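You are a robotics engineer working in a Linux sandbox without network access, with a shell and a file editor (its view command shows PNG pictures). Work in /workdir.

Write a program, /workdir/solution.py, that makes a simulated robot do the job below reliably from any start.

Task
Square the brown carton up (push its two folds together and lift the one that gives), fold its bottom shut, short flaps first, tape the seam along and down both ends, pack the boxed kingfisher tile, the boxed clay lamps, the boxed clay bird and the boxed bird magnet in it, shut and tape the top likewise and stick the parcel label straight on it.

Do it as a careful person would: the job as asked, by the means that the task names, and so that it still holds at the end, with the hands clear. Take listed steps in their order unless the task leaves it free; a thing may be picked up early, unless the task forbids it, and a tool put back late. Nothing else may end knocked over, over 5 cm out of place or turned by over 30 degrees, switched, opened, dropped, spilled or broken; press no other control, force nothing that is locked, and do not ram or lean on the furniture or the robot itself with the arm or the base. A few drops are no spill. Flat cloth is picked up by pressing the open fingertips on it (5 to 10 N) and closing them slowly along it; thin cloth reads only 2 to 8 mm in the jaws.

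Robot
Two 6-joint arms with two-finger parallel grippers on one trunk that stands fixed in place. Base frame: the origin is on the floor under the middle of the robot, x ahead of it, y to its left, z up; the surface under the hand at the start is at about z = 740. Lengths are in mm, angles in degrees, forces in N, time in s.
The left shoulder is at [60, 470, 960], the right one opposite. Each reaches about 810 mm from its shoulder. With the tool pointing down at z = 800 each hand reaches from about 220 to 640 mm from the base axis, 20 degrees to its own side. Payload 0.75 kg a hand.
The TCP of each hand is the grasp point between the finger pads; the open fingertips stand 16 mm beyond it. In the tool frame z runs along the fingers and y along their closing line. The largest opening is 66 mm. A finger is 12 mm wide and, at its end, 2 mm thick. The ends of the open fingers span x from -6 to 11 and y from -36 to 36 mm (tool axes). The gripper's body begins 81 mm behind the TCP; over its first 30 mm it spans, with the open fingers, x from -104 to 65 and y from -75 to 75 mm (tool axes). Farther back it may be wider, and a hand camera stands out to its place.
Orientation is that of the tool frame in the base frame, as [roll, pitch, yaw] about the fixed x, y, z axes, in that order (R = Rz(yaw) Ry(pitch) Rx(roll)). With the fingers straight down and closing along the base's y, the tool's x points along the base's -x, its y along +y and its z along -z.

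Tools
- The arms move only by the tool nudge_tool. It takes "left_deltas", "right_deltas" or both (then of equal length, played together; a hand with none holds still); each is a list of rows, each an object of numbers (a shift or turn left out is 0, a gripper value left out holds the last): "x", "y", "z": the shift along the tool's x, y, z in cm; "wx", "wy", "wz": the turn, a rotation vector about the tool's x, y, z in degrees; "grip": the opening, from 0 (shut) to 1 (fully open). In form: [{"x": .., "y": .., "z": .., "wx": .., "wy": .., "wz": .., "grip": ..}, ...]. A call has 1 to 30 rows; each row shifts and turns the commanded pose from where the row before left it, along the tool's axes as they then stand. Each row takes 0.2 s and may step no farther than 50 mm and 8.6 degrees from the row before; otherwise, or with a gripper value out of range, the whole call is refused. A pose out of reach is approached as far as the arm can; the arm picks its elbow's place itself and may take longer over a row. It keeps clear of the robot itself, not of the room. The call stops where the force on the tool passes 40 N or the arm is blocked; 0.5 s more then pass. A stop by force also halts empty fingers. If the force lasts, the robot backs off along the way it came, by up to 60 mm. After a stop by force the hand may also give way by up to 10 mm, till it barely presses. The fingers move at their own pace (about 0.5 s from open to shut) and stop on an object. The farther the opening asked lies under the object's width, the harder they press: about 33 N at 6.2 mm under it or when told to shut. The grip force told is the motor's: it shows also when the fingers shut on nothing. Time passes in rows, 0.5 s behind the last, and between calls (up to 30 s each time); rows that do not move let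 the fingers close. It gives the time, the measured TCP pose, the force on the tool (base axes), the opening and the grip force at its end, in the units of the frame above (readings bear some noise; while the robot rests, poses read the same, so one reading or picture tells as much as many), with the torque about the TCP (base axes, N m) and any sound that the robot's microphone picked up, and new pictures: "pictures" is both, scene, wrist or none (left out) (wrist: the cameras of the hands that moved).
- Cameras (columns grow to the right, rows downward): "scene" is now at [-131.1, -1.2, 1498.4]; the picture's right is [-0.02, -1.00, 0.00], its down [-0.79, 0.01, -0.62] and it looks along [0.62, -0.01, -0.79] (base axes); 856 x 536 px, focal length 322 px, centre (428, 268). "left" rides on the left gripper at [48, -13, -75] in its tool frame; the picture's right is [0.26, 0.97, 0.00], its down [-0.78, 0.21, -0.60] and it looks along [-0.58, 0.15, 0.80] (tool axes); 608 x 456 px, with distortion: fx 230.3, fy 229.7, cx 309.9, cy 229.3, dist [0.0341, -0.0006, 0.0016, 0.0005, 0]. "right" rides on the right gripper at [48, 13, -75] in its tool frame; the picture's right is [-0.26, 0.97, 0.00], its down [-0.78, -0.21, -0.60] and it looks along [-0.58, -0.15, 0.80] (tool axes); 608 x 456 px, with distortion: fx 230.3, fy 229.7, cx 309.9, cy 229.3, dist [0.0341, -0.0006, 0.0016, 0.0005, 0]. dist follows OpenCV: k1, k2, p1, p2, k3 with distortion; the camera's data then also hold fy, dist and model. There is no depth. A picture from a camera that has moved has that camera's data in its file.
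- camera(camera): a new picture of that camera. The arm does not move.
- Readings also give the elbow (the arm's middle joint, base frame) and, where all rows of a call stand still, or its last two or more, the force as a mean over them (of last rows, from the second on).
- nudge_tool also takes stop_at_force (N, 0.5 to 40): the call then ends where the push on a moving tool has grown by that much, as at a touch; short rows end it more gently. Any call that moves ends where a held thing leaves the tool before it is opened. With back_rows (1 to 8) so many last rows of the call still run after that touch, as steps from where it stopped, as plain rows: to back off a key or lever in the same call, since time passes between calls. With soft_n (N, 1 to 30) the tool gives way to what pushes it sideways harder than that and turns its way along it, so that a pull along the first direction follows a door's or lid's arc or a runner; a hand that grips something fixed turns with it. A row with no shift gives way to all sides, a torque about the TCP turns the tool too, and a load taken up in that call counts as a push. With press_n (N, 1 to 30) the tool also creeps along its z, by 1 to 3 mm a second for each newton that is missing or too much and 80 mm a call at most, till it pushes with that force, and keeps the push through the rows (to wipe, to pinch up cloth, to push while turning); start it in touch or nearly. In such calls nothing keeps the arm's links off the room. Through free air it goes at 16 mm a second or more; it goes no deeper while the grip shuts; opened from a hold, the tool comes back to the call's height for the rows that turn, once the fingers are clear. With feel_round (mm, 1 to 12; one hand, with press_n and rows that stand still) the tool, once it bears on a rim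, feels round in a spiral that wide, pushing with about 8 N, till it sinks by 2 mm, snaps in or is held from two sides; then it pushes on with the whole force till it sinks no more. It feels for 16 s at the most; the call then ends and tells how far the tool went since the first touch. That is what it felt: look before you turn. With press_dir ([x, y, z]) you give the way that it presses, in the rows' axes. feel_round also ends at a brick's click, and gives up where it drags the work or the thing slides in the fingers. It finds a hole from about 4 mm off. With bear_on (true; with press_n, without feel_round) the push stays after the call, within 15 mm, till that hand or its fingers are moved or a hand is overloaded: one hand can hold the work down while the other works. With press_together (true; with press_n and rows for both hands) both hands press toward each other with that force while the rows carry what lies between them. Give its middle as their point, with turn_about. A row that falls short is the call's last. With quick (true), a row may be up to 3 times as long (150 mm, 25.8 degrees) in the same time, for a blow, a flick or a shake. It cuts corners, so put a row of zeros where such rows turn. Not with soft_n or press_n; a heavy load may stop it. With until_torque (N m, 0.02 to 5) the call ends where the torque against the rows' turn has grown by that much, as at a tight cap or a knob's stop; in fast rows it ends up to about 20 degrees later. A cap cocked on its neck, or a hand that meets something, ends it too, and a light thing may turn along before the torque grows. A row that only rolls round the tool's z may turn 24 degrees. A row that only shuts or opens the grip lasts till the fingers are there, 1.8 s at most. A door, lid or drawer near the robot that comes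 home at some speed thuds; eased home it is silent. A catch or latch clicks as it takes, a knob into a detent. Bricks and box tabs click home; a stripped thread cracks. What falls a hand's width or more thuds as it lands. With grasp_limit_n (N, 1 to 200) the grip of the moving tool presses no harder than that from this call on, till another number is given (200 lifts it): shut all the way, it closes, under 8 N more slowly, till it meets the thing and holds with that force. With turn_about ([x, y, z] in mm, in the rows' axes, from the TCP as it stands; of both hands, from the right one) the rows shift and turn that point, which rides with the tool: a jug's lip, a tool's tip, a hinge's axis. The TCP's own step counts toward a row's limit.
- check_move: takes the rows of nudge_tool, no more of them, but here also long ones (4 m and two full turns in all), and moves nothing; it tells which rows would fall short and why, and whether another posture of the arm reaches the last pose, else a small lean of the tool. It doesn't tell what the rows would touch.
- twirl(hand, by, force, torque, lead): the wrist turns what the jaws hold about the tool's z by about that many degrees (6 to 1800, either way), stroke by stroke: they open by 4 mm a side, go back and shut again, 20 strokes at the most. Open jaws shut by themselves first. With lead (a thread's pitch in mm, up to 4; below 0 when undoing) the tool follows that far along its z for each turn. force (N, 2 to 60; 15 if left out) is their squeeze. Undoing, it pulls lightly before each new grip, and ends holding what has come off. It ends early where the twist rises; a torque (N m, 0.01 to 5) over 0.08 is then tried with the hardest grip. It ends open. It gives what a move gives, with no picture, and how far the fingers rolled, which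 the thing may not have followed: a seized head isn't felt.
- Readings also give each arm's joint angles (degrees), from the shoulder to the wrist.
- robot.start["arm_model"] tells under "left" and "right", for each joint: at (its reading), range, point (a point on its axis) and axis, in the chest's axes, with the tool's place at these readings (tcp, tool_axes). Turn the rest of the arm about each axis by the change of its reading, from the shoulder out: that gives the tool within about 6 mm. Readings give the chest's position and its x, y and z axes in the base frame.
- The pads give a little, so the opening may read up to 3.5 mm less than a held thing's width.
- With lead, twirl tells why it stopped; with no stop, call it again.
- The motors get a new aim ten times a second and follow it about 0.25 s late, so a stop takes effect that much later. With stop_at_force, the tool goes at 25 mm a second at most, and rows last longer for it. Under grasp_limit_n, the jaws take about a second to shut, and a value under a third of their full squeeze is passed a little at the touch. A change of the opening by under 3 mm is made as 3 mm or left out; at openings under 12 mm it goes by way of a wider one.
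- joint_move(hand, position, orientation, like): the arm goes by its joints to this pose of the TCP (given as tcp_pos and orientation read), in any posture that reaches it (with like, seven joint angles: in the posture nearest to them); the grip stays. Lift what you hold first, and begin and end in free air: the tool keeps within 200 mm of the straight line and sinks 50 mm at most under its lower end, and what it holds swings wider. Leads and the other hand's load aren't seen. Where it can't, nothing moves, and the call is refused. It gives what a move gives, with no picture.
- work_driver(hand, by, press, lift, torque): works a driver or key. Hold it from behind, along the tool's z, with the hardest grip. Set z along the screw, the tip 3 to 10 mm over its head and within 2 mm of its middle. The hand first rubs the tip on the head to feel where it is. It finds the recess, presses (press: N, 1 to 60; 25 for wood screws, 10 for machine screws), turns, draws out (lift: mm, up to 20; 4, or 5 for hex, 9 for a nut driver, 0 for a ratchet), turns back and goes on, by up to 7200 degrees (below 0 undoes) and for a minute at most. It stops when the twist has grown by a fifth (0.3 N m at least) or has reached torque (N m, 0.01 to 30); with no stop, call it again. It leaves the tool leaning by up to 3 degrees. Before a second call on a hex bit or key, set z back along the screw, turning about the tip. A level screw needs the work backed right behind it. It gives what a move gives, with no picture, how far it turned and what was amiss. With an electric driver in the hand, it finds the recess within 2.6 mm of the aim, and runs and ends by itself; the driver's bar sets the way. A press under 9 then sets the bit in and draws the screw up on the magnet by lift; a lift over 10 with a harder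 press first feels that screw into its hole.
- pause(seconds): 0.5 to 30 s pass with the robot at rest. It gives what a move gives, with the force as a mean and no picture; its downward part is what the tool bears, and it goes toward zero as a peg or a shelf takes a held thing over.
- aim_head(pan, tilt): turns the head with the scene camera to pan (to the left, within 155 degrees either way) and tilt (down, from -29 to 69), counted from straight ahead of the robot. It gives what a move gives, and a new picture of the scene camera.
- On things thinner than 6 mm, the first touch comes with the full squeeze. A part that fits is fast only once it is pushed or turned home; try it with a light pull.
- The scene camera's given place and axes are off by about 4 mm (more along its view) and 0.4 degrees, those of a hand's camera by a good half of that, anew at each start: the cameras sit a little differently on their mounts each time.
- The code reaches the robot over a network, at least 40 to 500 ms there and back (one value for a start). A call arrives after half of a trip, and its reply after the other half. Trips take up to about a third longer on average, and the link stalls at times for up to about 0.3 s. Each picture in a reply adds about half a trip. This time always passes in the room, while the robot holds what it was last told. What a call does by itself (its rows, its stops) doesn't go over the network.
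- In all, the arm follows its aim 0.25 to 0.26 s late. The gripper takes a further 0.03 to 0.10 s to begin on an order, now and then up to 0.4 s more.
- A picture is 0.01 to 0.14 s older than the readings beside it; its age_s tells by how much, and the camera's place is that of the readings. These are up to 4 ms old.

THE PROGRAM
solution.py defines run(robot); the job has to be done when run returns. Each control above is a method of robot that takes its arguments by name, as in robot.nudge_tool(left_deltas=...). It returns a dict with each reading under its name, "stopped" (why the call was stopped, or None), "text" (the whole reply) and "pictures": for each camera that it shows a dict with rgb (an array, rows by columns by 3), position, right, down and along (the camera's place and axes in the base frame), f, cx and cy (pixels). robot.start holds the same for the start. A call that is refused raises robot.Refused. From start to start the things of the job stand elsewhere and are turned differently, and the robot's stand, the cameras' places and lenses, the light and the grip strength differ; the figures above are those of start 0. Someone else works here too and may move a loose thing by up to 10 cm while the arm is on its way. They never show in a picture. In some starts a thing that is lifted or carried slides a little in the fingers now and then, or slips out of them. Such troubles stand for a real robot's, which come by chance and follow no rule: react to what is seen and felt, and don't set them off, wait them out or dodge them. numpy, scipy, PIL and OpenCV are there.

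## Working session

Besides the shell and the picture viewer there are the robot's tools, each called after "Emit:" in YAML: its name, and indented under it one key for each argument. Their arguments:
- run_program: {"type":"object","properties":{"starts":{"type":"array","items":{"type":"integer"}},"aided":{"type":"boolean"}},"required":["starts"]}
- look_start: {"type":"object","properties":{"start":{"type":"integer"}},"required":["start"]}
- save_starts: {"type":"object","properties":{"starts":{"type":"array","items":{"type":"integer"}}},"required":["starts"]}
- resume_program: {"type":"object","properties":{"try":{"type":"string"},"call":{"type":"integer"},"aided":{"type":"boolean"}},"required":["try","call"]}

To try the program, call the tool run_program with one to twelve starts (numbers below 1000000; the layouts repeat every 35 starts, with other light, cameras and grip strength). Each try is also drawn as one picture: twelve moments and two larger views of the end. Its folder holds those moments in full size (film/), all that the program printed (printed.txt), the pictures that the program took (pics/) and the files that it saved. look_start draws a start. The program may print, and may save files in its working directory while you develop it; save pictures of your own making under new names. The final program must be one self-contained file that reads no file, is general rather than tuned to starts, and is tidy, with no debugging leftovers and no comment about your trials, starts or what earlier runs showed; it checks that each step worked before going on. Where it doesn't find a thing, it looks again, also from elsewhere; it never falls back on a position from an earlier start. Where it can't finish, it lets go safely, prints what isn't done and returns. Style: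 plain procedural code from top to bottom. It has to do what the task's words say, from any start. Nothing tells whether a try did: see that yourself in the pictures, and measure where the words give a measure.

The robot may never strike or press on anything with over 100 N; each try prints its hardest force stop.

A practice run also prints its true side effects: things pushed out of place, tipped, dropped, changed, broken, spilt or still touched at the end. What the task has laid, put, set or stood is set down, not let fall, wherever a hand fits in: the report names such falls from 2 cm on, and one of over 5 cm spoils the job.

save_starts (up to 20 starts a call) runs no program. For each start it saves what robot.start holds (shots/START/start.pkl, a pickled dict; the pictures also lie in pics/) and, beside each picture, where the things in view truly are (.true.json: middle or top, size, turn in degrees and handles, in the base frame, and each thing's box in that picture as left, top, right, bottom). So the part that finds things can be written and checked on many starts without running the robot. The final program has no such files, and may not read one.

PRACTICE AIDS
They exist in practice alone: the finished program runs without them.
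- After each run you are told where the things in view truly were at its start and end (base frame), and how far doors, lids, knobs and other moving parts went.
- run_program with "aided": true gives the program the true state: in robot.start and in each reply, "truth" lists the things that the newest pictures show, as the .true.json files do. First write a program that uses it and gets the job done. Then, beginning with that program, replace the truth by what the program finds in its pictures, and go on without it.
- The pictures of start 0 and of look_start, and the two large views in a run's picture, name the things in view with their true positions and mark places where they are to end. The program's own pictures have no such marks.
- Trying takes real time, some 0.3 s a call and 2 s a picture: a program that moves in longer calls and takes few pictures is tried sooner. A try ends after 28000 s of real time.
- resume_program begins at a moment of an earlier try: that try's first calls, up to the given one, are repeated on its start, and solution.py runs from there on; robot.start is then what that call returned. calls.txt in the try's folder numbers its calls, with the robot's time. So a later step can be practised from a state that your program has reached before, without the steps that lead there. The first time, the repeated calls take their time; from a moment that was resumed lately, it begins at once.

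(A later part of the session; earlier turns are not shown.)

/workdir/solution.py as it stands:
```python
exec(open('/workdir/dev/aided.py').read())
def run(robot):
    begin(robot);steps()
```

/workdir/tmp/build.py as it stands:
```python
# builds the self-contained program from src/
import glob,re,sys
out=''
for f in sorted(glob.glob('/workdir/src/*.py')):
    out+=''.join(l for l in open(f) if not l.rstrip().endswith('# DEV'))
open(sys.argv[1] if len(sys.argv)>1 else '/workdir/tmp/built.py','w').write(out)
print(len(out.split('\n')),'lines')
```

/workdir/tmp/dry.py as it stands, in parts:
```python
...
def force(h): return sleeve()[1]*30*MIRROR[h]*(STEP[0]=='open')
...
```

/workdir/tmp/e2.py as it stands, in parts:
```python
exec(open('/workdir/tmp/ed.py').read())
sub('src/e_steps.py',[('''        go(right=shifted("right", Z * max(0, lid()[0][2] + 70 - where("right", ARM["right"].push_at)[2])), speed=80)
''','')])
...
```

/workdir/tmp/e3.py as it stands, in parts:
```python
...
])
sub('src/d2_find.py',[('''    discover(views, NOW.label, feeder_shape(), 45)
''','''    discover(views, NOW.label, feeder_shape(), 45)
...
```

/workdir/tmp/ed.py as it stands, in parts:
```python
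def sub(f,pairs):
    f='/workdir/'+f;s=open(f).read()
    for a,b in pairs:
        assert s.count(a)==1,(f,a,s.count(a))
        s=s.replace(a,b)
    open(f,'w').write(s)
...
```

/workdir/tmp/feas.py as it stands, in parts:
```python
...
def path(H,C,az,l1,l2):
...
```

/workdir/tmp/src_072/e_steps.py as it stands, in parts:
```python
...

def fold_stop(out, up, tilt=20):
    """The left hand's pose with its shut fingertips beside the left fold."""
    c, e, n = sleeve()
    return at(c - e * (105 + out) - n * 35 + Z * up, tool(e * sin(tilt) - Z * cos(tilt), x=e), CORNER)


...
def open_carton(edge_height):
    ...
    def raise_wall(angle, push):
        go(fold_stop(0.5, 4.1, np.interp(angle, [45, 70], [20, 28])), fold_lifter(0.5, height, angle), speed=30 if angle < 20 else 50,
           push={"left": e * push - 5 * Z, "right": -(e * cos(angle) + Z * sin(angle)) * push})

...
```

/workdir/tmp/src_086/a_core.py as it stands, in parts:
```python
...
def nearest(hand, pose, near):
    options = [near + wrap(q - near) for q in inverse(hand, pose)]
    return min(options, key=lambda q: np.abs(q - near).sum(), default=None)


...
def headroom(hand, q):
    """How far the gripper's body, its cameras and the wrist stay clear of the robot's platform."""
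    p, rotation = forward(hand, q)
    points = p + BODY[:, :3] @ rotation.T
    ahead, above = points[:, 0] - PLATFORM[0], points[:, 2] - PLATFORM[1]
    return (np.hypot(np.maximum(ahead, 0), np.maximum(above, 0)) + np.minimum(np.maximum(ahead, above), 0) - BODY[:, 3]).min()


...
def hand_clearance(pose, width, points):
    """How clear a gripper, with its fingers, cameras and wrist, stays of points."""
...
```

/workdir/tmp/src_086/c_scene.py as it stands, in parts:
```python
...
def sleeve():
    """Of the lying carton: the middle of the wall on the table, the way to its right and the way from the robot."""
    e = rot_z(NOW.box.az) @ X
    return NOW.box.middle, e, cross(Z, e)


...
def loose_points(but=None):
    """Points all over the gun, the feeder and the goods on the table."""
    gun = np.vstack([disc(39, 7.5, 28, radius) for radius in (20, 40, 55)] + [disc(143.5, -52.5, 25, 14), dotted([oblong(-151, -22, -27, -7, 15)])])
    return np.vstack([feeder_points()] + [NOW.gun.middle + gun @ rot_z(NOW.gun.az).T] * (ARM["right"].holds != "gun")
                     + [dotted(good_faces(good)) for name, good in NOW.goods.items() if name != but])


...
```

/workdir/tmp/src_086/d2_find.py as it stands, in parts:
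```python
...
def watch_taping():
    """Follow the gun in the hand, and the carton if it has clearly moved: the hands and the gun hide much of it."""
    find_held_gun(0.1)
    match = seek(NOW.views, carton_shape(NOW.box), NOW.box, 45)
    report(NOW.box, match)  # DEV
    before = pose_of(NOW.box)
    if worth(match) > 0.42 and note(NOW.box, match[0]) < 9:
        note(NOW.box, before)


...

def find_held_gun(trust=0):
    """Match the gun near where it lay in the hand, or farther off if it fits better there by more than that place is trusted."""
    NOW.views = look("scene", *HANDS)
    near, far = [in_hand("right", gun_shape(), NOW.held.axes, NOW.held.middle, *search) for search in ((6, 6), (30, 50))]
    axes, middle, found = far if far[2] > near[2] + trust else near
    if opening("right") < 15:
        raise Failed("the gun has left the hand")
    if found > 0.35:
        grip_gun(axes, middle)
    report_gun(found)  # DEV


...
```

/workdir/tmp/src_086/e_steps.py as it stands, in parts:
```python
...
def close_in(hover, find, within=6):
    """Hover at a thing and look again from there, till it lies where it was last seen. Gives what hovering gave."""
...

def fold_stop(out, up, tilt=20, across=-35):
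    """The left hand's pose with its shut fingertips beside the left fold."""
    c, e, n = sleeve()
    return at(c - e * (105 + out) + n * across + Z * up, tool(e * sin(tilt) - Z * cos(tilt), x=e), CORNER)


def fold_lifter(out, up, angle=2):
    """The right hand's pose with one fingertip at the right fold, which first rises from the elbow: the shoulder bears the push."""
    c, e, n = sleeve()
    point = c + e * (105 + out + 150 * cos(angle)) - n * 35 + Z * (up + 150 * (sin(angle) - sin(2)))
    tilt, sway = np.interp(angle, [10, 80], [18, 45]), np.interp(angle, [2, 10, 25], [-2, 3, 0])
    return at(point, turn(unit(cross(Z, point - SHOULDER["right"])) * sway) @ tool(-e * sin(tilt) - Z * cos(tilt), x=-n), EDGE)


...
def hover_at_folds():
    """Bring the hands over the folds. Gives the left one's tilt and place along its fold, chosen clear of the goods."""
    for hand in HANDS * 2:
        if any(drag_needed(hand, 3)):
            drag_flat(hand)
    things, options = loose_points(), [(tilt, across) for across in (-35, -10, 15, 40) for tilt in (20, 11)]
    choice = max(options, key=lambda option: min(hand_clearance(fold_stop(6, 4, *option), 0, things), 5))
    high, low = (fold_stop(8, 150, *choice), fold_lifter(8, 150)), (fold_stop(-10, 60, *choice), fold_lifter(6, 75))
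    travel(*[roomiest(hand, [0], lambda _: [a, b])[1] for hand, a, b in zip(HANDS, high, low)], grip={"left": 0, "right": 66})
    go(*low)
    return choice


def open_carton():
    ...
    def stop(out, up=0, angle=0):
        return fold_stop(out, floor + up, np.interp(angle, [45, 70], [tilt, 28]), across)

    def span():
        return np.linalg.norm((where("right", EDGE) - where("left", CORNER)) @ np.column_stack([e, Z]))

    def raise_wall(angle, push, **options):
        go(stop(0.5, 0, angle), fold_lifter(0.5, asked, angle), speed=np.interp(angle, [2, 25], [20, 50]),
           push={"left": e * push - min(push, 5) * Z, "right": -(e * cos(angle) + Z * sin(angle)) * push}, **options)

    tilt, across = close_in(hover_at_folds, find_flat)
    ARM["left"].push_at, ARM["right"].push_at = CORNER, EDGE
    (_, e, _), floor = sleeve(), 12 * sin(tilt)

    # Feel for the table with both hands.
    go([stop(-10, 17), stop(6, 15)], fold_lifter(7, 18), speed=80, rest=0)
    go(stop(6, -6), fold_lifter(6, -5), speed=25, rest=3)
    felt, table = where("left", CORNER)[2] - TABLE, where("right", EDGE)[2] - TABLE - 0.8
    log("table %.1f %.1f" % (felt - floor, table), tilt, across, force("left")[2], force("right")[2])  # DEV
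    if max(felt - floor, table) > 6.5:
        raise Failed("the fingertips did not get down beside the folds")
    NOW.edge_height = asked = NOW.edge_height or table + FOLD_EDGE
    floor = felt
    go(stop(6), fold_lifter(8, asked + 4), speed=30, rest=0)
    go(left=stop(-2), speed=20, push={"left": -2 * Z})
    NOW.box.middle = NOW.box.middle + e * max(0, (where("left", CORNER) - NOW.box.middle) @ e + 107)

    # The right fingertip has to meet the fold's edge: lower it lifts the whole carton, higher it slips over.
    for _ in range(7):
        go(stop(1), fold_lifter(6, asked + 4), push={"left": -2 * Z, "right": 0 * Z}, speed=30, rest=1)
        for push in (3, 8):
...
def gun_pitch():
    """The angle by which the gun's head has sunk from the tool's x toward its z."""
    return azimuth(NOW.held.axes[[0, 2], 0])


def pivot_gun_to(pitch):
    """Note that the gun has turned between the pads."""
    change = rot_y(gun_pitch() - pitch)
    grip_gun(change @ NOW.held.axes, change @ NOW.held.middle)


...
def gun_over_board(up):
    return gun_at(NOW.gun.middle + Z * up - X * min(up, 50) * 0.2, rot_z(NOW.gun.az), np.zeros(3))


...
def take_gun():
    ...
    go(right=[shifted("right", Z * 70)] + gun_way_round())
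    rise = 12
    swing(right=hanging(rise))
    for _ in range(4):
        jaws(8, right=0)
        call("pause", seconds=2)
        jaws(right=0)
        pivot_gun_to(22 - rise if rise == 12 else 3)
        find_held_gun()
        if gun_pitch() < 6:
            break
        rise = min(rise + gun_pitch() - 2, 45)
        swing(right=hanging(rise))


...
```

```bash
cd /workdir && cat src/d1_match.py src/b_camera.py && cat dev/aided.py && cat tmp/dry.py && cat tmp/alldry.sh
```

```text
# ---------------------------------------------------------------- matching shapes to pictures

COLOURS = {"teal": (155, 195, 0.17, 1, 0.15, 1), "red": (-15, 18, 0.35, 1, 0.15, 1), "yellow": (44, 62, 0.55, 1, 0.25, 1),
           "white": (-60, 300, 0, 0.2, 0.55, 1), "grey": (-60, 300, 0, 0.22, 0, 0.62), "blue": (198, 230, 0.33, 1, 0.15, 1),
           "orange": (18, 46, 0.62, 1, 0.25, 1), "card": (22, 52, 0.25, 0.8, 0.15, 1)}  # ranges of hue, saturation, value


def digest(view):
    """Add to a view its colours, its edges' doubled directions, and where the arms leave it free."""
    rgb = cv2.GaussianBlur(view.rgb.astype(np.float32) / 255, (0, 0), 0.6)
    view.hsv = cv2.cvtColor(rgb, cv2.COLOR_RGB2HSV)
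    view.hsv[..., 0] -= 360 * (view.hsv[..., 0] > 300)
    arms = np.zeros(rgb.shape[:2], np.uint8)
    for hand, (q, width) in view.arms.items():
        middles, sizes = balls(hand, q, width)
        middles, sizes = np.vstack([middles, np.linspace(SHOULDER[hand], links(hand, q)[2], 6)]), np.r_[sizes, [55] * 6]
        for pixel, depth, size in zip(project(view, middles), (middles - view.eye) @ view.axes[:, 2], sizes):
            if depth > 15 and np.abs(pixel).max() < 3000:
                cv2.circle(arms, tuple(map(int, pixel)), int(view.focal[0] * (size * 1.3 + 10) / depth), 1, -1)
    dark = (view.hsv[..., 2] < 0.14) | (view.hsv[..., 2] < 0.42) & (view.hsv[..., 1] < 0.33) & (np.abs(view.hsv[..., 0] - 105) > 40)
    view.free = 1 - cv2.dilate(cv2.morphologyEx(arms * dark, cv2.MORPH_OPEN, np.ones((2, 2))), np.ones((5, 5))).astype(np.float32)
    gx, gy = [cv2.Sobel(np.log(rgb + 0.12), -1, dx, 1 - dx, scale=1 / 8) for dx in (1, 0)]
    xx, yy, xy = (gx * gx).mean(2), (gy * gy).mean(2), (gx * gy).mean(2)
    steep = np.sqrt(xx + yy) + 1e-6
    view.layers = {("edges", 0): np.dstack([yy - xx, -2 * xy]) * (view.free / steep / (steep + 0.05))[..., None], ("free", 0): view.free}
    return view


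def look(*names):
    return [digest(picture(name)) for name in names]


def sample(view, name, pixels, blur=0):
    """The edges, the free share or a colour's share at rows of pixels, blurred by about so many pixels."""
    level = int(np.clip(np.round(np.log2(blur + 1e-3)) + 1, 0, 6))
    if (name, 0) not in view.layers:
        view.layers[name, 0] = cv2.inRange(view.hsv, COLOURS[name][::2], COLOURS[name][1::2]) * view.free / 255
    if (name, level) not in view.layers:
        view.layers[name, level] = cv2.GaussianBlur(view.layers[name, 0], (0, 0), 2 ** (level - 1))
    return cv2.remap(view.layers[name, level], np.clip(pixels, -9, 9999).astype(np.float32), None, cv2.INTER_LINEAR)


def outline(corners, step):
    """Points along the sides of a polygon, and the side's direction at each."""
    sides = np.roll(corners, -1, 0) - corners
    lengths = np.linalg.norm(sides, axis=1)
    count = int(lengths.sum() / step) + 1
    side, share = np.divmod(np.interp((np.arange(count) + 0.5) / count * lengths.sum(), np.r_[0, np.cumsum(lengths)], np.arange(len(sides) + 1)), 1)
    side = side.astype(int)
    return corners[side] + sides[side] * share[:, None], sides[side] / lengths[side, None]


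def shape(faces, colours, step):
    """Convex faces with marks on them: points on their edges, and points within that are to have their colours."""
    faces, colours = [np.asarray(face, float) for face in faces], np.broadcast_to(colours, len(faces))
    edges, within = [outline(face, step) for face in faces], {}
    for face, colour in zip(faces, colours):
        for share in (0.85, 0.5) if colour else ():
            within.setdefault(colour, []).append(outline(face.mean(0) + (face - face.mean(0)) * share, step * 2)[0])
    points, along = map(np.vstack, zip(*edges))
    return SimpleNamespace(faces=faces, marks={"edges": points, **{name: np.vstack(p) for name, p in within.items()}}, along=along)


def in_sight(eye, points, faces):
    """Which points no face hides from the eye."""
    seen, lines = np.ones(len(points), bool), points - eye
    for face in faces:
        sides = np.roll(face, -1, 0) - face
        normal = unit(cross(sides[0], sides[1]))
        inward = np.cross(normal, sides) / np.linalg.norm(sides, axis=1, keepdims=True)
        height, beyond = (eye - face[0]) @ normal, (points - face[0]) @ normal
        behind = np.flatnonzero(beyond * np.sign(height) < -0.4)
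        through = eye + lines[behind] * (height / (height - beyond[behind]))[:, None]
        seen[behind[(through @ inward.T - (face * inward).sum(1)).min(1) > -0.5]] = False
    return seen


def edge_support(view, points, along, shifts, blur):
    """For each shift and each point: how well the picture has an edge there that runs the given way."""
    way = project(view, points + along) - project(view, points)
    double = 2 * np.arctan2(way[:, 1], way[:, 0])
    return (sample(view, "edges", project(view, points + shifts[:, None]), blur) * np.column_stack([np.cos(double), np.sin(double)])).sum(2)


def visible(views, model, pose):
    return [{name: in_sight((view.eye - pose[0]) @ pose[1], points, model.faces) for name, points in model.marks.items()} for view in views]


def support(views, model, pose, sight, shifts, blur):
    """For each shift of a posed shape: the edge and the colour found at its marks; and how many of each are in view."""
    found, counts = np.zeros((2, len(shifts))), np.zeros(2)
    for view, seen in zip(views, sight):
        pixels = blur * view.focal[0] / np.linalg.norm(pose[0] - view.eye)
        for name, points in model.marks.items():
            if seen[name].any():
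                points, kind = pose[0] + points[seen[name]] @ pose[1].T, int(name != "edges")
                if kind:
                    found[1] += sample(view, name, project(view, points + shifts[:, None]), pixels).sum(1)
                else:
                    found[0] += edge_support(view, points, model.along[seen[name]] @ pose[1].T, shifts, pixels).sum(1) * max(1, pixels / 2) ** 0.7
                counts[kind] += sample(view, "free", project(view, points[None])).sum()
    return found, counts


def fit(views, model, pose, reach, swing, plane=np.eye(3), coarse=None):
    """Shift a shape within a plane and turn it there, from coarse to fine, till it matches the views.

    Gives its pose, and the shares of its edges and of its colours that the views show.
    """
    size, step = np.linalg.norm(model.marks["edges"], axis=1).mean(), min(max(reach / 5, 2), 8 + reach / 60)
    weights = np.array([1, 0.4 * len(model.marks["edges"]) / max(1, sum(map(len, model.marks.values())) - len(model.marks["edges"]))])
    best, used = [(0, pose)], coarse or views
    while step > 0.25:
        across, turns = np.arange(-round(reach / step), round(reach / step) + 1) * step, int(np.ceil(np.radians(swing) * size / step))
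        shifts, found = np.stack(np.meshgrid(across, across, 0), -1).reshape(-1, 3) @ plane.T, []
        for _, (p, rotation) in best:
            sights = {}
            for angle in np.linspace(-swing, swing, 2 * turns + 1):
                turned, key = (p, turn(plane[:, 2] * angle) @ rotation), round(angle / 40)
                sights[key] = sights.get(key) or visible(used, model, turned)
                worth = weights @ support(used, model, turned, sights[key], shifts, step * 0.55)[0]
                found += [(worth[k], (p + shifts[k], turned[1])) for k in np.argsort(-worth)[:1 + len(shifts) // 300]]
        best = []
        for worth, (p, rotation) in sorted(found, key=lambda item: -item[0])[:300]:
            if len(best) < step - 1.5 * bool(best) and all(np.linalg.norm(p - q) + np.linalg.norm(rotation - r) * size > 3 * step for _, (q, r) in best) or not best:
                best.append((worth, (p, rotation)))
        used, step = views, step / 2
        reach, swing = 2 * step, min(swing, np.degrees(2 * step / size))
    pose = best[0][1]
    found, counts = support(views, model, pose, visible(views, model, pose), np.zeros((1, 3)), 0.5)
    return pose, found[:, 0] / (counts + 10)


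# ---------------------------------------------------------------- the cameras

SURVEY = np.array([[39, 19, 80, -12, 77, 2], [75, -17, 137, -61, 70, -32], [51, -13, 111, -9, 47, 37],
                   [42, 3, 96, 9, 47, 154], [33, 36, 60, -2, 89, 108], [-8, 29, 81, 28, 109, 23],
                   [5, -24, 156, 77, 42, 59], [-48, -35, 155, 51, 56, 63]], float)  # varied postures over the table
CAMERA_DOUBT = {"scene": [0.4] * 3 + [4] * 3, "left": [0.25] * 3 + [2.5] * 3 + [2] * 6,
                "right": [0.25] * 3 + [2.5] * 3 + [2] * 6}  # turn and shift on the mount, then the joints' offsets


def camera_pose(view, error):
    """Where a camera truly was, given its error on the mount and its arm's joint offsets."""
    p, rotation = view.mount
    p, rotation = p + rotation @ error[3:6], rotation @ turn(error[:3])
    if view.name == "scene":
        return p, rotation
    tcp, axes = forward(view.name, view.q + error[6:])
    return tcp + axes @ p, axes @ rotation


def picture(name):
    """A new picture, with its camera's lens and true pose."""
    data = call("camera", camera=name)["pictures"][name]
    u, _, v = np.linalg.svd(np.column_stack([data["right"], data["down"], data["along"]]))
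    view = SimpleNamespace(name=name, rgb=np.ascontiguousarray(data["rgb"], np.uint8),
                           focal=np.array([data["f"], data.get("fy", data["f"])]),
                           middle=np.array([data["cx"], data["cy"]]), lens=np.array(data.get("dist", np.zeros(5)), float),
                           mount=(np.array(data["position"], float), u @ v),
                           arms={hand: (joints(hand), opening(hand)) for hand in HANDS})
    if name in HANDS:
        view.q = joints(name) - ARM[name].offset
        tcp, axes = forward(name, view.q)
        view.mount = axes.T @ (view.mount[0] - tcp), axes.T @ view.mount[1]
    view.eye, view.axes = camera_pose(view, NOW.error[name])
    return view


def distort(view, x, y):
    k1, k2, p1, p2, k3 = view.lens
    r = np.minimum(x * x + y * y, 9)
    gain = 1 + r * (k1 + r * (k2 + r * k3))
    return x * gain + 2 * p1 * x * y + p2 * (r + 2 * x * x), y * gain + p1 * (r + 2 * y * y) + 2 * p2 * x * y


def project(view, points):
    """The pixels of points; far outside the picture for points behind the camera."""
    local = (points - view.eye) @ view.axes
    depth = np.maximum(local[..., 2], 1e-3)
    return np.stack(distort(view, local[..., 0] / depth, local[..., 1] / depth), -1) * view.focal + view.middle


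def rays(view, pixels):
    """The lines of sight through pixels, in the camera's axes, at depth 1."""
    seen = (np.asarray(pixels, float) - view.middle) / view.focal
    true = seen.copy()
    for _ in range(8):
        true += seen - np.stack(distort(view, true[..., 0], true[..., 1]), -1)
    return np.concatenate([true, np.ones_like(true[..., :1])], -1)


def landmarks(views):
    """Spots that three or more views show: per sighting the view, the spot's number and the line of sight."""
    sift, lines, marks, pairs = cv2.SIFT_create(1300, contrastThreshold=0.015), [], [], []
    for view in views:
        light = cv2.erode(cv2.GaussianBlur(view.rgb.max(2), (0, 0), 1.5), np.ones((7, 7))) > 55
        spots, mark = sift.detectAndCompute(cv2.cvtColor(view.rgb, cv2.COLOR_RGB2GRAY), light.astype(np.uint8))
        lines.append(rays(view, np.array([spot.pt for spot in spots]).reshape(-1, 2)))
        marks.append(np.sqrt(mark / mark.sum(1, keepdims=True)) if spots else None)
    first = np.cumsum([0] + [len(line) for line in lines])
    for i, a in enumerate(views):
        for j, b in enumerate(views[:i]):
            if min(len(lines[i]), len(lines[j])) < 12:
                continue
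            alike = marks[i] @ marks[j].T
            best, (second, top) = alike.argmax(1), np.partition(alike, -2, axis=1)[:, -2:].T
            mine = np.flatnonzero((1 - top < 0.64 * (1 - second)) & (alike.argmax(0)[best] == np.arange(len(best))))
            normal = np.cross(lines[i][mine] @ a.axes.T, b.eye - a.eye)
            other = lines[j][best[mine]] @ b.axes.T
            mine = mine[np.abs((normal * other).sum(1)) < 0.15 * np.linalg.norm(normal, axis=1) * np.linalg.norm(other, axis=1)]
            if len(mine) >= 12:
                good = cv2.findEssentialMat(lines[i][mine, :2], lines[j][best[mine], :2], np.eye(3), cv2.RANSAC, 0.99, 0.005)[1]
                if good is not None and good.sum() >= 12:
                    mine = mine[good.ravel() > 0]
                    pairs.append([first[i] + mine, first[j] + best[mine]])
    if not pairs:
        raise Failed("the cameras show too little to find their places")
    pairs = np.hstack(pairs)
    count, spot = connected_components(sparse.coo_matrix((np.ones(pairs.shape[1]), pairs), (first[-1],) * 2), directed=False)
    seer = np.repeat(np.arange(len(views)), np.diff(first))
    sightings, seers = np.bincount(spot), np.bincount(np.unique(spot * 100 + seer) // 100, minlength=count)
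    keep = ((sightings >= 3) & (sightings == seers))[spot]
    return seer[keep], np.unique(spot[keep], return_inverse=True)[1], np.vstack(lines)[keep]


def block_matrix(values, column, columns):
    """A sparse matrix that has each small block of values in rows of its own, at the block column given."""
    return sparse.bsr_matrix((values, column, np.arange(len(values) + 1)),
                             (len(values) * values.shape[1], columns * values.shape[2])).tocsr()


def calibrate(views):
    """Find the joints' offsets and the cameras' errors that make all views agree (bundle adjustment)."""
    seer, spot, line = landmarks(views)
    doubt = np.concatenate(list(CAMERA_DOUBT.values()))
    part = {"scene": slice(0, 6), "left": slice(6, 18), "right": slice(18, 30)}
    error, count, focal = np.zeros(30), spot.max() + 1, np.array([view.focal[0] for view in views])[seer]

    def summed(values):
        total = np.zeros((count,) + values.shape[1:])
        np.add.at(total, spot, values)
        return total

    for step in range(14):
        effect = np.zeros((len(views), 6, 30))
        for i, view in enumerate(views):
            view.eye, view.axes = camera_pose(view, error[part[view.name]])
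            for k in np.arange(30)[part[view.name]]:
                eye, axes = camera_pose(view, (error + 1e-3 * np.eye(30)[k])[part[view.name]])
                effect[i, :, k] = np.r_[(axes @ view.axes.T)[[2, 0, 1], [1, 2, 0]], eye - view.eye] / 1e-3
        eye, axes = np.array([v.eye for v in views])[seer], np.array([v.axes for v in views])[seer]
        if step == 0:
            along = np.einsum("nij,nj->ni", axes, line) / np.linalg.norm(line, axis=1, keepdims=True)
            across = np.eye(3) - along[:, :, None] * along[:, None]
            points = np.linalg.solve(summed(across) + 1e-4 * np.eye(3),
                                     summed(across @ eye[..., None]) + 1e-4 * np.array([[500], [0], [TABLE]]))[..., 0]
        offset = points[spot] - eye
        local = np.einsum("nji,nj->ni", axes, offset)
        depth = np.maximum(local[:, 2:], 30)
        wrong = (local[:, :2] / depth - line[:, :2]) * focal[:, None]
        weight = (local[:, 2] > 30) / np.sqrt(max(0.7, 12 * 0.55 ** step) ** 2 + (wrong ** 2).sum(1))
        slope = np.concatenate([np.tile(np.eye(2), (len(spot), 1, 1)), (-local[:, :2] / depth)[..., None]], 2)
        by_point = np.einsum("nij,nkj->nik", slope, axes) * (focal * weight / depth[:, 0])[:, None, None]
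        by_view = block_matrix(np.concatenate([np.cross(by_point, offset[:, None]), -by_point], 2), seer, len(views))
        by_error, rest = by_view @ effect.reshape(-1, 30), (wrong * weight[:, None]).ravel()
        ease = block_matrix(np.linalg.inv(summed(by_point.transpose(0, 2, 1) @ by_point) + 1e-6 * np.eye(3)), np.arange(count), count)
        by_point = block_matrix(by_point, spot, count)
        shared, pull = by_point.T @ by_error, by_point.T @ rest
        change = -np.linalg.solve(by_error.T @ by_error - shared.T @ (ease @ shared) + np.diag(doubt ** -2.0),
                                  by_error.T @ rest - shared.T @ (ease @ pull) + error / doubt ** 2)
        error += change
        points -= (ease @ (pull + shared @ change)).reshape(-1, 3)
    NOW.error = {name: error[part[name]] for name in part}
    for view in views:
        view.eye, view.axes = camera_pose(view, NOW.error[view.name])
    NOW.calibration = np.median(np.linalg.norm(wrong, axis=1)), points  # DEV


def survey():
    """Look at the table from many postures and calibrate arms and cameras by it. Gives the views."""
    NOW.error = {name: np.zeros(len(doubt)) for name, doubt in CAMERA_DOUBT.items()}
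    call("aim_head", pan=0, tilt=50)
    views = []
    for q in SURVEY:
        swing(q, q, rest=3)
        views += [picture(hand) for hand in HANDS]
    views.append(picture("scene"))
    calibrate(views)
    for hand in HANDS:
        ARM[hand].offset = NOW.error[hand][6:]
        ARM[hand].q = ARM[hand].q + ARM[hand].offset
    return views
exec(open('/workdir/dev/h.py').read());exec(open('/workdir/dev/rep.py').read())
import traceback
NAMES='survey stand foldB tapeB roll splay pack0 pack1 pack2 pack3 foldT tapeT label check'.split()
def steps(first='survey',last='check'):
    J=JOB;NOW.flaws=[]
    for n,(_,*step) in list(zip(NAMES,J))[NAMES.index(first):NAMES.index(last)+1]:
        try: attempt(*step)
        except Exception as x:
            print('FAILED in',n,'call',NOW.n,repr(x),[(a.name,a.lineno) for a in traceback.extract_tb(x.__traceback__)][-4:]);peek();return
        ck(n)
    print('FLAWS' if NOW.flaws else 'ALL OK',NOW.flaws)
# dry run with an ideal fake robot: checks reach of every step on all layouts
import sys;sys.path.insert(0,'/workdir/tmp')
from lay import LAY
import glob
for f in sorted(glob.glob('/workdir/src/*.py')): exec(compile(open(f).read(),f,'exec'))
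import traceback,time
np.set_printoptions(precision=0,suppress=True,linewidth=200)
import os;LIM=int(os.environ.get("LIM",7));W={'left':66,'right':66};LOW={};GM=[0];STEP=['']
def call(name,**k): return {'stopped':None,'text':''}
def joints(h): return ARM[h].q
def opening(h): return W[h]
def force(h): return sleeve()[1]*30*MIRROR[h]*(STEP[0]=='open')
import builtins
def print(*a,**k):
    if k.get('flush'): builtins.print(*a,**k)
def play(paths,grip=None,push=None,**k):
    global LP
    if STEP[0][:4]=='tape': LP=loose_points()
    for h,p in paths.items():
        for q in p:
            v=min(margin(q),abs(q[4]),headroom(h,q),hand_clearance(forward(h,q),0,LP)+4 if STEP[0][:4] in('roll','tape','stan','spla') and not(h=='right' and NOW.gun.middle[1]-40<forward(h,q)[0][1]<NOW.gun.middle[1]+20 and forward(h,q)[0][2]<900) else 99);key=STEP[0]+':'+h[0]
            if STEP[0][:4]=='tape': GM[0]=max(GM[0],load2(h,q))
            if v<LOW.get(key,(99,))[0]: LOW[key]=(v,q)
        ARM[h].q=p[-1]
    W.update(grip or {});return True
def anchor(h,q): ARM[h].q=q;ARM[h].adrift=False
def jaws(limit=200,**w):
    for h,v in w.items(): W[h]=v or {'stand':3,'tape':22,'labe':0}.get(STEP[0][:5] if STEP[0]=='stand' else STEP[0][:4],0) or (GOODS[list(GOODS)[int(STEP[0][4])]].size[1]-1 if STEP[0][:4]=='pack' else 0)
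for n in('find_flat','find_sleeve','find_carton','find_gun','find_label','find_held_label','find_stood'): globals()[n]=lambda *a,**k:0
find_good=check_packed=lambda n:0
find_held_good=lambda n,g:(list(g),0)
find_flaps=lambda *a:0
def log(*a):
    if a[0][:5]=='table' and a[1:3]!=(20,-35): msg.append(a[1:3])
    if a[0]=='leans' and os.environ.get('LEANS'): msg.append(' '.join(a[1:]))
    if a[0]=='drag': msg.append(a[1])
    if a[0]=='take' and int(a[2].split()[1])<2: msg.append(a[1][-4:]+a[2])
def find_held_gun(t=0): pivot_gun_to(3 if gun_pitch()<30 else 49)
watch_taping=lambda:0
TP=[0]
def taped_parts(): TP[0]+=1;return (TP[0]%2==0 or not os.environ.get('TURN'),True,True)
def load2(hand,q):
    p, rotation, elbow, wrist, axes = links(hand, q);arm=ARM[hand];t=lambda pt,f:cross(pt-SHOULDER[hand],f)@axes[1]/1000
    return t((SHOULDER[hand] + elbow) / 2, -7.85 * Z)+t((elbow + wrist) / 2, -7.85 * Z)+t(wrist + 90 * rotation[:, 2], -8.8 * Z)+(t(p + rotation @ arm.load_at, -arm.load * Z) if arm.load else 0)
find_packed=find_held_good=lambda n:0
find_held_label=lambda:(0,0)
def _open():
    global where
    w=where
    def fake(h,own=None):
        if own is None: return w(h)
        p=w(h,own);p[2]=max(p[2],TABLE+(0.8 if h=='right' else 3));return p
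    where=fake
    try: open_carton()
    finally: where=w
STEPS=[('open',_open),('stand',lambda:stand_carton(True)),('foldB',fold_flaps),('tapeB',lambda:tape_seam(roll_place())),('roll',turn_over),('splay',open_top)]+[('pack%d'%i,(lambda n:lambda:pack(n))(n)) for i,n in enumerate(GOODS)]+[
 ('foldT',fold_flaps),('tapeT',lambda:tape_seam(work_place())),('label',label_parcel)]
for s in map(int,sys.argv[1:]):
    T=LAY[s];LOW.clear();GM[0]=0;t0=time.time()
    if 'brown carton' not in T: continue
    for h in HANDS: ARM[h]=SimpleNamespace(q=SURVEY[-1].copy(),adrift=False,holds=None,push=np.zeros(3),load=0,push_at=TIP,offset=np.zeros(6))
    t=T['brown carton'];NOW.box=carton_state(t['centre'],t['yaw'],'sleeve',2);NOW.origin=NOW.box.middle[:2].copy();NOW.edge_height,NOW.gun_place,NOW.packed=None,None,{}
    t=T['parcel label'];NOW.label=SimpleNamespace(middle=np.array(t['centre']),az=t['yaw']+90);NOW.board=NOW.label.middle+rot_z(NOW.label.az)@Y*201,rot_z(NOW.label.az);NOW.gun=SimpleNamespace(middle=NOW.label.middle+rot_z(t['yaw']+90)@[0,133,-46],az=t['yaw']+90)
    NOW.goods={n:good_state(n,np.r_[T['boxed '+n]['centre'][:2],BOARD],T['boxed '+n]['yaw']) for n in GOODS};msg=[]
    NOW.flaws=[]
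    for n,f in STEPS:
        STEP[0]=n;LP=loose_points()
        try: f()
        except Failed as x:
            tb=[a for a in traceback.extract_tb(x.__traceback__) if 'e_steps' in a.filename][-1];msg.append('FAIL %s %s:%s'%(n,tb.name,[a.name for a in traceback.extract_tb(x.__traceback__)][-4:]))
            for h in HANDS: ARM[h].q=SURVEY[-1].copy()
            if n=='stand': NOW.box=carton_state(work_place(),-90,'bottom up')
            if n[:4]=='roll': NOW.box=carton_state(work_place(),-90,'upright')
            for h in HANDS: ARM[h].holds=None
    print(s,NOW.origin,'G%.1f'%GM[0],msg,' '.join('%s=%.0f%s'%(k,v[0],v[1]) for k,v in LOW.items() if v[0]<LIM),flush=True)
python3 tmp/dry.py $(seq 0 2 34) > tmp/d0.txt & python3 tmp/dry.py $(seq 1 2 34) > tmp/d1.txt; wait; cat tmp/d0.txt tmp/d1.txt | sed 's/\[[- 0-9.]*\]//2g' | sort -n  | cut -c1-170
```

```bash
cd /workdir && cat > tmp/e087.py <<'EOF'
import sys;sys.path.insert(0,'/workdir/tmp')
from ed import *
sub('src/e_steps.py',[
('def fold_stop(out, up, tilt=20, across=-35):','def fold_stop(out, up, tilt=20):'),
('c - e * (105 + out) + n * across + Z * up','c - e * (105 + out) - n * 35 + Z * up'),
('''    """Bring the hands over the folds. Gives the left one's tilt and place along its fold, chosen clear of the goods."""
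''','''    """Bring the hands over the folds."""
'''),
('''    things, options = loose_points(), [(tilt, across) for across in (-35, -10, 15, 40) for tilt in (20, 11)]
    choice = max(options, key=lambda option: min(hand_clearance(fold_stop(6, 4, *option), 0, things), 5))
    high, low = (fold_stop(8, 150, *choice), fold_lifter(8, 150)), (fold_stop(-10, 60, *choice), fold_lifter(6, 75))
''','''    high, low = (fold_stop(8, 150), fold_lifter(8, 150)), (fold_stop(-10, 60), fold_lifter(6, 75))
'''),
('''    go(*low)
    return choice
''','''    go(*low)
'''),
('np.interp(angle, [45, 70], [tilt, 28]), across)','np.interp(angle, [45, 70], [20, 28]))'),
('    tilt, across = close_in(hover_at_folds, find_flat)\n','    close_in(hover_at_folds, find_flat)\n'),
('''    (_, e, _), floor = sleeve(), 12 * sin(tilt)

    # Feel for the table with both hands.
    go([stop(-10, 17), stop(6, 15)], fold_lifter(7, 18), speed=80, rest=0)
''','''    (_, e, _), floor = sleeve(), 4.1

    # Feel for the table with both hands. The left one first edges a good aside that stands too near its fold.
    crowded = hand_clearance(fold_stop(6, floor), 0, loose_points()) < 5
    go([stop(-10 - 22 * crowded, 17), stop(6 + 15 * crowded, 15), stop(6, 15)], fold_lifter(7, 18), speed=80 - 30 * crowded, rest=0)
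'''),
('''(felt - floor, table), tilt, across, force("left")[2]''','''(felt - floor, table), bool(crowded), force("left")[2]'''),
('''    NOW.edge_height = asked = NOW.edge_height or table + FOLD_EDGE
''','''    NOW.edge_height = asked = np.clip(NOW.edge_height or table + FOLD_EDGE, table + 5.5, table + 11)
'''),
('''    find_held_gun()
    go(right=gun_over_board(25))
    ARM["right"].load = 1.5
''','''    find_held_gun()
    pivot_gun_to(min(gun_pitch(), 50))  # a gun that hangs steeper comes level as its head touches
    NOW.gun.middle = NOW.gun.middle + X * np.clip(10 - headroom("right", nearest("right", gun_over_board(0), ARM["right"].q)), 0, 25)
    go(right=gun_over_board(25))
    ARM["right"].load = 1.5
'''),
])
sub('src/d2_find.py',[
('    find_held_gun(0.1)\n','    find_held_gun(20, 0.03)\n'),
('def find_held_gun(trust=0):','def find_held_gun(swing=50, trust=0):'),
('for search in ((6, 6), (30, 50))]','for search in ((6, 6), (30, swing))]'),
])
sub('tmp/dry.py',[("a[1:3]!=(20,-35): msg.append(a[1:3])","a[1]: msg.append('crowded')")])
EOF
python tmp/e087.py && cat dev/h.py dev/rep.py | head -150; LEANS=1 TURN=1 sh tmp/alldry.sh
```

```text
# dev harness: loads src/*.py into this namespace, logs calls, saves state for resume
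import glob as _g, pickle, os, sys, time, copy
for _f in sorted(_g.glob('/workdir/src/*.py')): exec(compile(open(_f).read(),_f,'exec'))
np.set_printoptions(precision=1,suppress=True,linewidth=220)
_call=call;_play=play
VERB=[False]
def _save():
    d={k:v for k,v in NOW.__dict__.items() if k not in('robot','views')}
    with open('states.pkl','ab') as f: pickle.dump((NOW.n,d,ARM),f)
def call(name,**k):
    r=_call(name,**k);NOW.n+=1
    for t in r.get('truth',[]) or []: NOW.T[t['name']]=dict(t,n=NOW.n)
    NOW.read.pop('truth',None)
    if 'out of reach' in r['text']: print('%3d'%NOW.n,'SHORT',[l for l in r['text'].split('\n') if 'out of reach' in l])
    if 'sound' in r['text'].lower() and VERB[0]: print([l for l in r['text'].split('\n') if 'sound' in l.lower()])
    if r.get('stopped'): print('%3d'%NOW.n,'STOPPED',r['stopped'][:150])
    if name!='nudge_tool': _save()
    return r
def play(paths,**k):
    ok=_play(paths,**k);_save()
    if VERB[0]: print('%3d'%NOW.n,' | '.join('%s tip %s miss %s F %s g %.1f'%(h[0],where(h,ARM[h].push_at),miss(h,ARM[h].push_at),force(h),opening(h)) for h in paths))
    return ok
_jaws=jaws
def jaws(*a,**k):
    _jaws(*a,**k);_save()
def begin(robot,resume=None):
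    wake(robot);NOW.n=0;NOW.T={t['name']:dict(t,n=0) for t in robot.start.get('truth',[]) or []}
    NOW.read.pop('truth',None);NOW.read.pop('arm_model',None)
    if resume:
        f=open('/workdir/runs/%s/states.pkl'%resume[0],'rb');got=None
        try:
            while True:
                d=pickle.load(f)
                if d[0]==resume[1]: got=d
        except EOFError: pass
        NOW.__dict__.update(got[1]);ARM.update(got[2]);_save()
        for a in ARM.values(): a.__dict__.setdefault('holds',None)
        NOW.box.__dict__.setdefault('taped',False)
        if not hasattr(NOW,'board'): NOW.board=NOW.label.middle+rot_z(NOW.label.az)@Y*201,rot_z(NOW.label.az)
        for k,v in dict(edge_height=8.6,gun_place=None,packed={},flaws=[]).items(): NOW.__dict__.setdefault(k,v)
        for k,g in list(getattr(NOW,'goods',{}).items()):
            if not hasattr(g,'way'): NOW.goods[k]=good_state(k,np.r_[g.middle[:2],BOARD],g.az)
def ck(name=''):
    _save();print('%s:%d'%(name,NOW.n),end=' ');log('== CK',name,'t',NOW.read['time'])
def peek(cam='scene'):
    r=call('camera',camera=cam);T=r.get('truth',[]) or []
    sh=lambda n:n.replace('brown carton ','').replace(' bottom flap','B').replace(' top flap','T').replace('front','f').replace('back','b').replace('left','l').replace('right','r').replace(' wall','W')
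    print('%3d'%NOW.n,'LOOK',cam[0],' '.join('%s=%g'%(sh(t['name']),t['now']) for t in sorted(T,key=lambda t:t['name']) if 'now' in t and abs(t['now'])>0.5),*['C %s yaw %g tilt %g'%(np.array(t['centre']).astype(int),t['yaw'],t['tilt']) for t in T if t['name']=='brown carton'])
    return r['pictures'][cam]
def known(st):
    off={1:([-.17,-.18,.33,.58,-.76,-2.51],[-.28,.16,-.02,.76,-.75,1.62]),7:([.23,-.41,.49,.01,-2.1,-2.93],[-.73,.25,-.22,1.34,-.15,-.79])}[st]
    for h,o in zip(HANDS,off): ARM[h].offset=np.array(o);rebase(h)
# dev reports: compare vision with truth (if aided), dump views for offline work
import inspect
def log(*a):
    with open('log.txt','a') as f: print('%3d'%NOW.n,*a,file=f)
def dump(kind,V,**extra):
    out=[]
    for i,v in enumerate(V):
        f='v%03d_%d_%s.png'%(NOW.n,i,v.name);cv2.imwrite(f,v.rgb[:,:,::-1]);w=SimpleNamespace(**{k:x for k,x in vars(v).items() if k not in('hsv','free','layers')});w.rgb=f;out.append(w)
    with open('looks.pkl','ab') as f: pickle.dump(dict(n=NOW.n,kind=kind,views=out,truth=copy.deepcopy(NOW.T),prior=copy.deepcopy({k:getattr(NOW,k,None) for k in('box','gun','held','packed','goods','label','origin','pinch')}),**extra),f)
def fresh(n):
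    t=NOW.T.get(n);return t if t and t['n']>NOW.n-4 else None
def report(thing,match=None):
    st=[f.function for f in inspect.stack()[1:4]];who=[f for f in st if f.startswith(('find_','check_','watch_'))][0]
    if match is None:
        sh=lambda n:n[13:].replace(' bottom flap','B').replace(' top flap','T').replace('front','f').replace('back','b').replace('left','l').replace('right','r').replace(' wall','W')
        return log('   flaps',thing.flaps,' '.join('%s=%.0f'%(sh(n),t['now']) for n,t in sorted(NOW.T.items()) if 'now' in t and fresh(n) and abs(t['now'])>1.5 and n[13:] not in('back wall','right wall')))
    (p,R),q=match;az=azimuth(R[:,0]);name=None
    if hasattr(thing,'stance'): name='brown carton'
    else:
        c=[(np.linalg.norm(np.array(t['centre'])-p),n) for n,t in NOW.T.items() if 'centre' in t and n.startswith(('boxed','blue tape','parcel')) or n=='brown carton']
        if c: name=min(c)[1]
    t=NOW.T.get(name);err=''
    if t:
        c=np.array(t['centre'],float)
        if getattr(thing,'stance','') in('bottom up','upright'): m=rot_z(t['yaw']+90)@X;c=min((c+s*m*WIDE for s in(1,-1)),key=lambda x:np.linalg.norm((x-p)[:2]))
        err='%s err %s %.1f tilt %.0f%s'%(name[-6:],(p-c)[:2],wrap(az-t['yaw'],90),t['tilt'],'' if fresh(name) else ' stale')
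    log(who,getattr(thing,'stance',''),'sh%d'%thing.shear if hasattr(thing,'shear') else '','w %.2f (%.2f)'%(worth(match),q[0]),'at',p[:2].astype(int),'%.0f'%az,'moved',(p-thing.middle)[:2].round().astype(int),'%.0f'%wrap(az-thing.az),err)
    if who!='find_all': dump(who,NOW.views,thing=copy.deepcopy(thing),match=match)
def report_gun(found):
    s='';T=fresh('blue tape gun')
    if T:
        p,R=where('right');w=R.T@(np.array(T['centre'])-np.array(T['handles'][0]));s='true %.1f'%azimuth(w[[0,2]])
    log('held gun w %.2f pitch %.1f'%(found,gun_pitch()),s,'grip',-NOW.held.axes.T@NOW.held.middle,'g',opening('right'));dump('held gun',NOW.views)
def report_good(name,grip,seen,found):
    log('held',name,'w %.2f'%found,'slid',seen[0]-grip[0],turn_of(grip[1].T@seen[1]),'g',opening('left'));dump('held good',NOW.views,name=name,grip=list(grip))
def report_label(match,across,off):
    t=fresh('parcel label');p,R=where('right');log('held label w %.2f twist %.1f aside %.1f'%(worth(match),np.degrees(np.arcsin(match[0][1][:,0]@across)),off@across),'err',t and (match[0][0]-np.array(t['centre']),t['yaw'],t['tilt']),'box az %.1f'%NOW.box.az);dump('held label',NOW.views)
def trouble():
    import traceback
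    x=sys.exc_info()[1];print('\n%d MISHAP'%NOW.n,x,[(a.name,a.lineno) for a in traceback.extract_tb(x.__traceback__) if 'e_steps' in a.filename][-2:])
_find_all=find_all
def find_all(views):
    dump('survey',views);log('calib px %.2f n %d'%(NOW.calibration[0],len(NOW.calibration[1])),[NOW.error[h][6:] for h in HANDS]);NOW.calibration=None;_find_all(views)
0 [466.  71.] G11.1 ['-66 -68 -70', '78 78 71', '-66 -68 -70', '78 78 71', '-54 -60 -66', '71 65 57', '-54 -60 -66', '71 65 57'] label:r=5
1 [426. 110.] G11.1 ['l3,0', '-66 -68 -70', '78 78 71', '-66 -68 -70', '78 78 71', '-54 -60 -66', '71 65 57', '-54 -60 -66', '71 65 57'] 
2 [426. 198.] G11.7 ['l5,0', 'r5,1', '-50 -54 -56', '64 62 61', '-50 -54 -56', '64 62 61', '-46 -46 -46', '57 57 55', '-46 -46 -46', '57 57 55'] label:r=5
3 [482.  99.] G11.3 ['r7,1', '-66 -68 -70', '78 78 71', '-66 -68 -70', '78 78 71', '-54 -60 -66', '71 65 57', '-54 -60 -66', '71 65 57'] label:r=5
4 [415.  11.] G11.1 ['l8,0', 'r3,0', '-66 -68 -70', '78 78 71', '-66 -68 -70', '78 78 71', '-54 -62 -68', '71 65 57', '-54 -62 -68', '71 65 57'] pack2:l=6 label:r=6
5 [481.  15.] G11.1 ['crowded', '-66 -68 -70', '78 78 71', '-66 -68 -70', '78 78 71', '-54 -60 -66', '71 65 57', '-54 -60 -66', '71 65 57'] 
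6 [427.  -9.] G11.1 ['-66 -68 -70', '78 78 71', '-66 -68 -70', '78 78 71', '-54 -62 -70', '71 65 57', '-54 -62 -70', '71 65 57'] 
7 [479.  98.] G11.1 ['-66 -68 -70', '78 78 71', '-66 -68 -70', '78 78 71', '-54 -60 -66', '71 65 57', '-54 -60 -66', '71 65 57'] pack1:l=7 label:r=5
8 [451.   2.] G11.1 ['r5,0', '-66 -68 -70', '78 78 71', '-66 -68 -70', '78 78 71', '-54 -62 -70', '71 65 57', '-54 -62 -70', '71 65 57'] 
9 [420. 110.] G11.1 ['l4,0', '-66 -68 -70', '78 78 71', '-66 -68 -70', '78 78 71', '-54 -60 -66', '71 65 57', '-54 -60 -66', '71 65 57'] 
10 [418. 206.] G11.7 ['l6,0', 'r5,0', 'crowded', '-48 -50 -54', '62 60 59', '-48 -50 -54', '62 60 59', '-46 -46 -46', '55 55 53', '-46 -46 -46', '55 55 53'] label:r=5
12 [484.  70.] G11.1 ['-66 -68 -70', '78 78 71', '-66 -68 -70', '78 78 71', 'tileclear -3', '-54 -60 -66', '71 65 57', '-54 -60 -66', '71 65 57'] label:r=5
13 [487.  54.] G11.1 ['r1,8', 'crowded', '-66 -68 -70', '78 78 71', '-66 -68 -70', '78 78 71', '-54 -60 -66', '71 65 57', '-54 -60 -66', '71 65 57'] label:r=5
14 [476. 155.] G11.7 ['r6,6', '-64 -68 -70', '76 74 71', '-64 -68 -70', '76 74 71', '-52 -56 -58', '67 65 57', '-52 -56 -58', '67 65 57'] 
15 [410.  95.] G11.1 ['l8,0', 'r4,0', '-66 -68 -70', '78 78 71', '-66 -68 -70', '78 78 71', '-54 -60 -66', '71 65 57', '-54 -60 -66', '71 65 57'] 
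16 [472.  39.] G11.1 ['r0,18', '-66 -68 -70', '78 78 71', '-66 -68 -70', '78 78 71', '-54 -60 -66', '71 65 57', '-54 -60 -66', '71 65 57'] label:r=5
17 [426.  57.] G11.1 ['l2,0', 'crowded', '-66 -68 -70', '78 78 71', '-66 -68 -70', '78 78 71', '-54 -60 -66', '71 65 57', '-54 -60 -66', '71 65 57'] 
18 [454. 181.] G11.4 ['-66 -68 -70', '78 78 71', '-66 -68 -70', '78 78 71', '-54 -60 -66', '71 65 57', '-54 -60 -66', '71 65 57'] 
19 [405.   3.] G11.1 ['-66 -68 -70', '78 78 71', '-66 -68 -70', '78 78 71', '-54 -62 -64', '71 65 57', '-54 -62 -64', '71 65 57'] pack1:l=7 pack2:l=6
20 [435.  39.] G11.1 ['r4,0', '-66 -68 -70', '78 78 71', '-66 -68 -70', '78 78 71', '-54 -60 -66', '71 65 57', '-54 -60 -66', '71 65 57'] 
21 [484.  43.] G11.1 ['r0,15', 'crowded', '-66 -68 -70', '78 78 71', '-66 -68 -70', '78 78 71', '-54 -60 -66', '71 65 57', '-54 -60 -66', '71 65 57'] label:r=5
22 [470.  60.] G11.1 ['r0,9', '-66 -68 -70', '78 78 71', '-66 -68 -70', '78 78 71', '-54 -60 -66', '71 65 57', '-54 -60 -66', '71 65 57'] label:r=5
23 [474.  65.] G11.1 ['-66 -68 -70', '78 78 71', '-66 -68 -70', '78 78 71', '-54 -60 -66', '71 65 57', '-54 -60 -66', '71 65 57'] label:r=5
24 [399. 105.] G11.3 ['l8,0', 'r0,10', 'crowded', '-66 -68 -70', '78 78 71', '-66 -68 -70', '78 78 71', '-54 -60 -62', '71 65 57', '-54 -60 -62', '71 65 57'] label:r=5
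25 [416. 166.] G11.5 ['l5,0', '-66 -68 -70', '78 78 71', '-66 -68 -70', '78 78 71', '-54 -60 -66', '71 65 57', '-54 -60 -66', '71 65 57'] 
26 [468. 175.] G11.7 ['r14,0', '-66 -68 -70', '76 76 71', '-66 -68 -70', '76 76 71', '-54 -58 -60', '69 65 57', '-54 -58 -60', '69 65 57'] roll:r=5
27 [431. 168.] G11.6 ['-66 -68 -70', '78 78 71', '-66 -68 -70', '78 78 71', '-54 -60 -66', '71 65 57', '-54 -60 -66', '71 65 57'] label:r=5
28 [448.  -1.] G11.1 ['r0,9', '-66 -68 -70', '78 78 71', '-66 -68 -70', '78 78 71', '-54 -62 -68', '71 65 57', '-54 -62 -68', '71 65 57'] 
29 [470.  53.] G11.1 ['crowded', '-66 -68 -70', '78 78 71', '-66 -68 -70', '78 78 71', '-54 -60 -66', '71 65 57', '-54 -60 -66', '71 65 57'] label:r=5
30 [466. 204.] G11.7 ['-48 -50 -52', '62 60 59', '-48 -50 -52', '62 60 59', '-46 -46 -46', '55 55 53', '-46 -46 -46', '55 55 53'] stand:r=6
31 [483.  56.] G11.1 ['r5,0', '-66 -68 -70', '78 78 71', '-66 -68 -70', '78 78 71', '-54 -60 -66', '71 65 57', '-54 -60 -66', '71 65 57'] label:r=5
32 [454.  88.] G11.1 ['-66 -68 -70', '78 78 71', '-66 -68 -70', '78 78 71', '-54 -60 -66', '71 65 57', '-54 -60 -66', '71 65 57'] 
33 [463.  39.] G11.1 ['r1,15', '-66 -68 -70', '78 78 71', '-66 -68 -70', '78 78 71', '-54 -60 -66', '71 65 57', '-54 -60 -66', '71 65 57'] label:r=5
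34 [449. 169.] G11.4 ['-66 -68 -70', '78 78 71', '-66 -68 -70', '78 78 71', '-54 -60 -66', '71 65 57', '-54 -60 -66', '71 65 57'] label:r=5
```

```bash
cd /workdir && cp solution.py dev/stub.py && rm -rf tmp/src_087 && cp -r src tmp/src_087 && python tmp/build.py && python -m pyflakes tmp/built.py 2>&1 | head
```

```text
2295 lines
python3.13: No module named pyflakes
```

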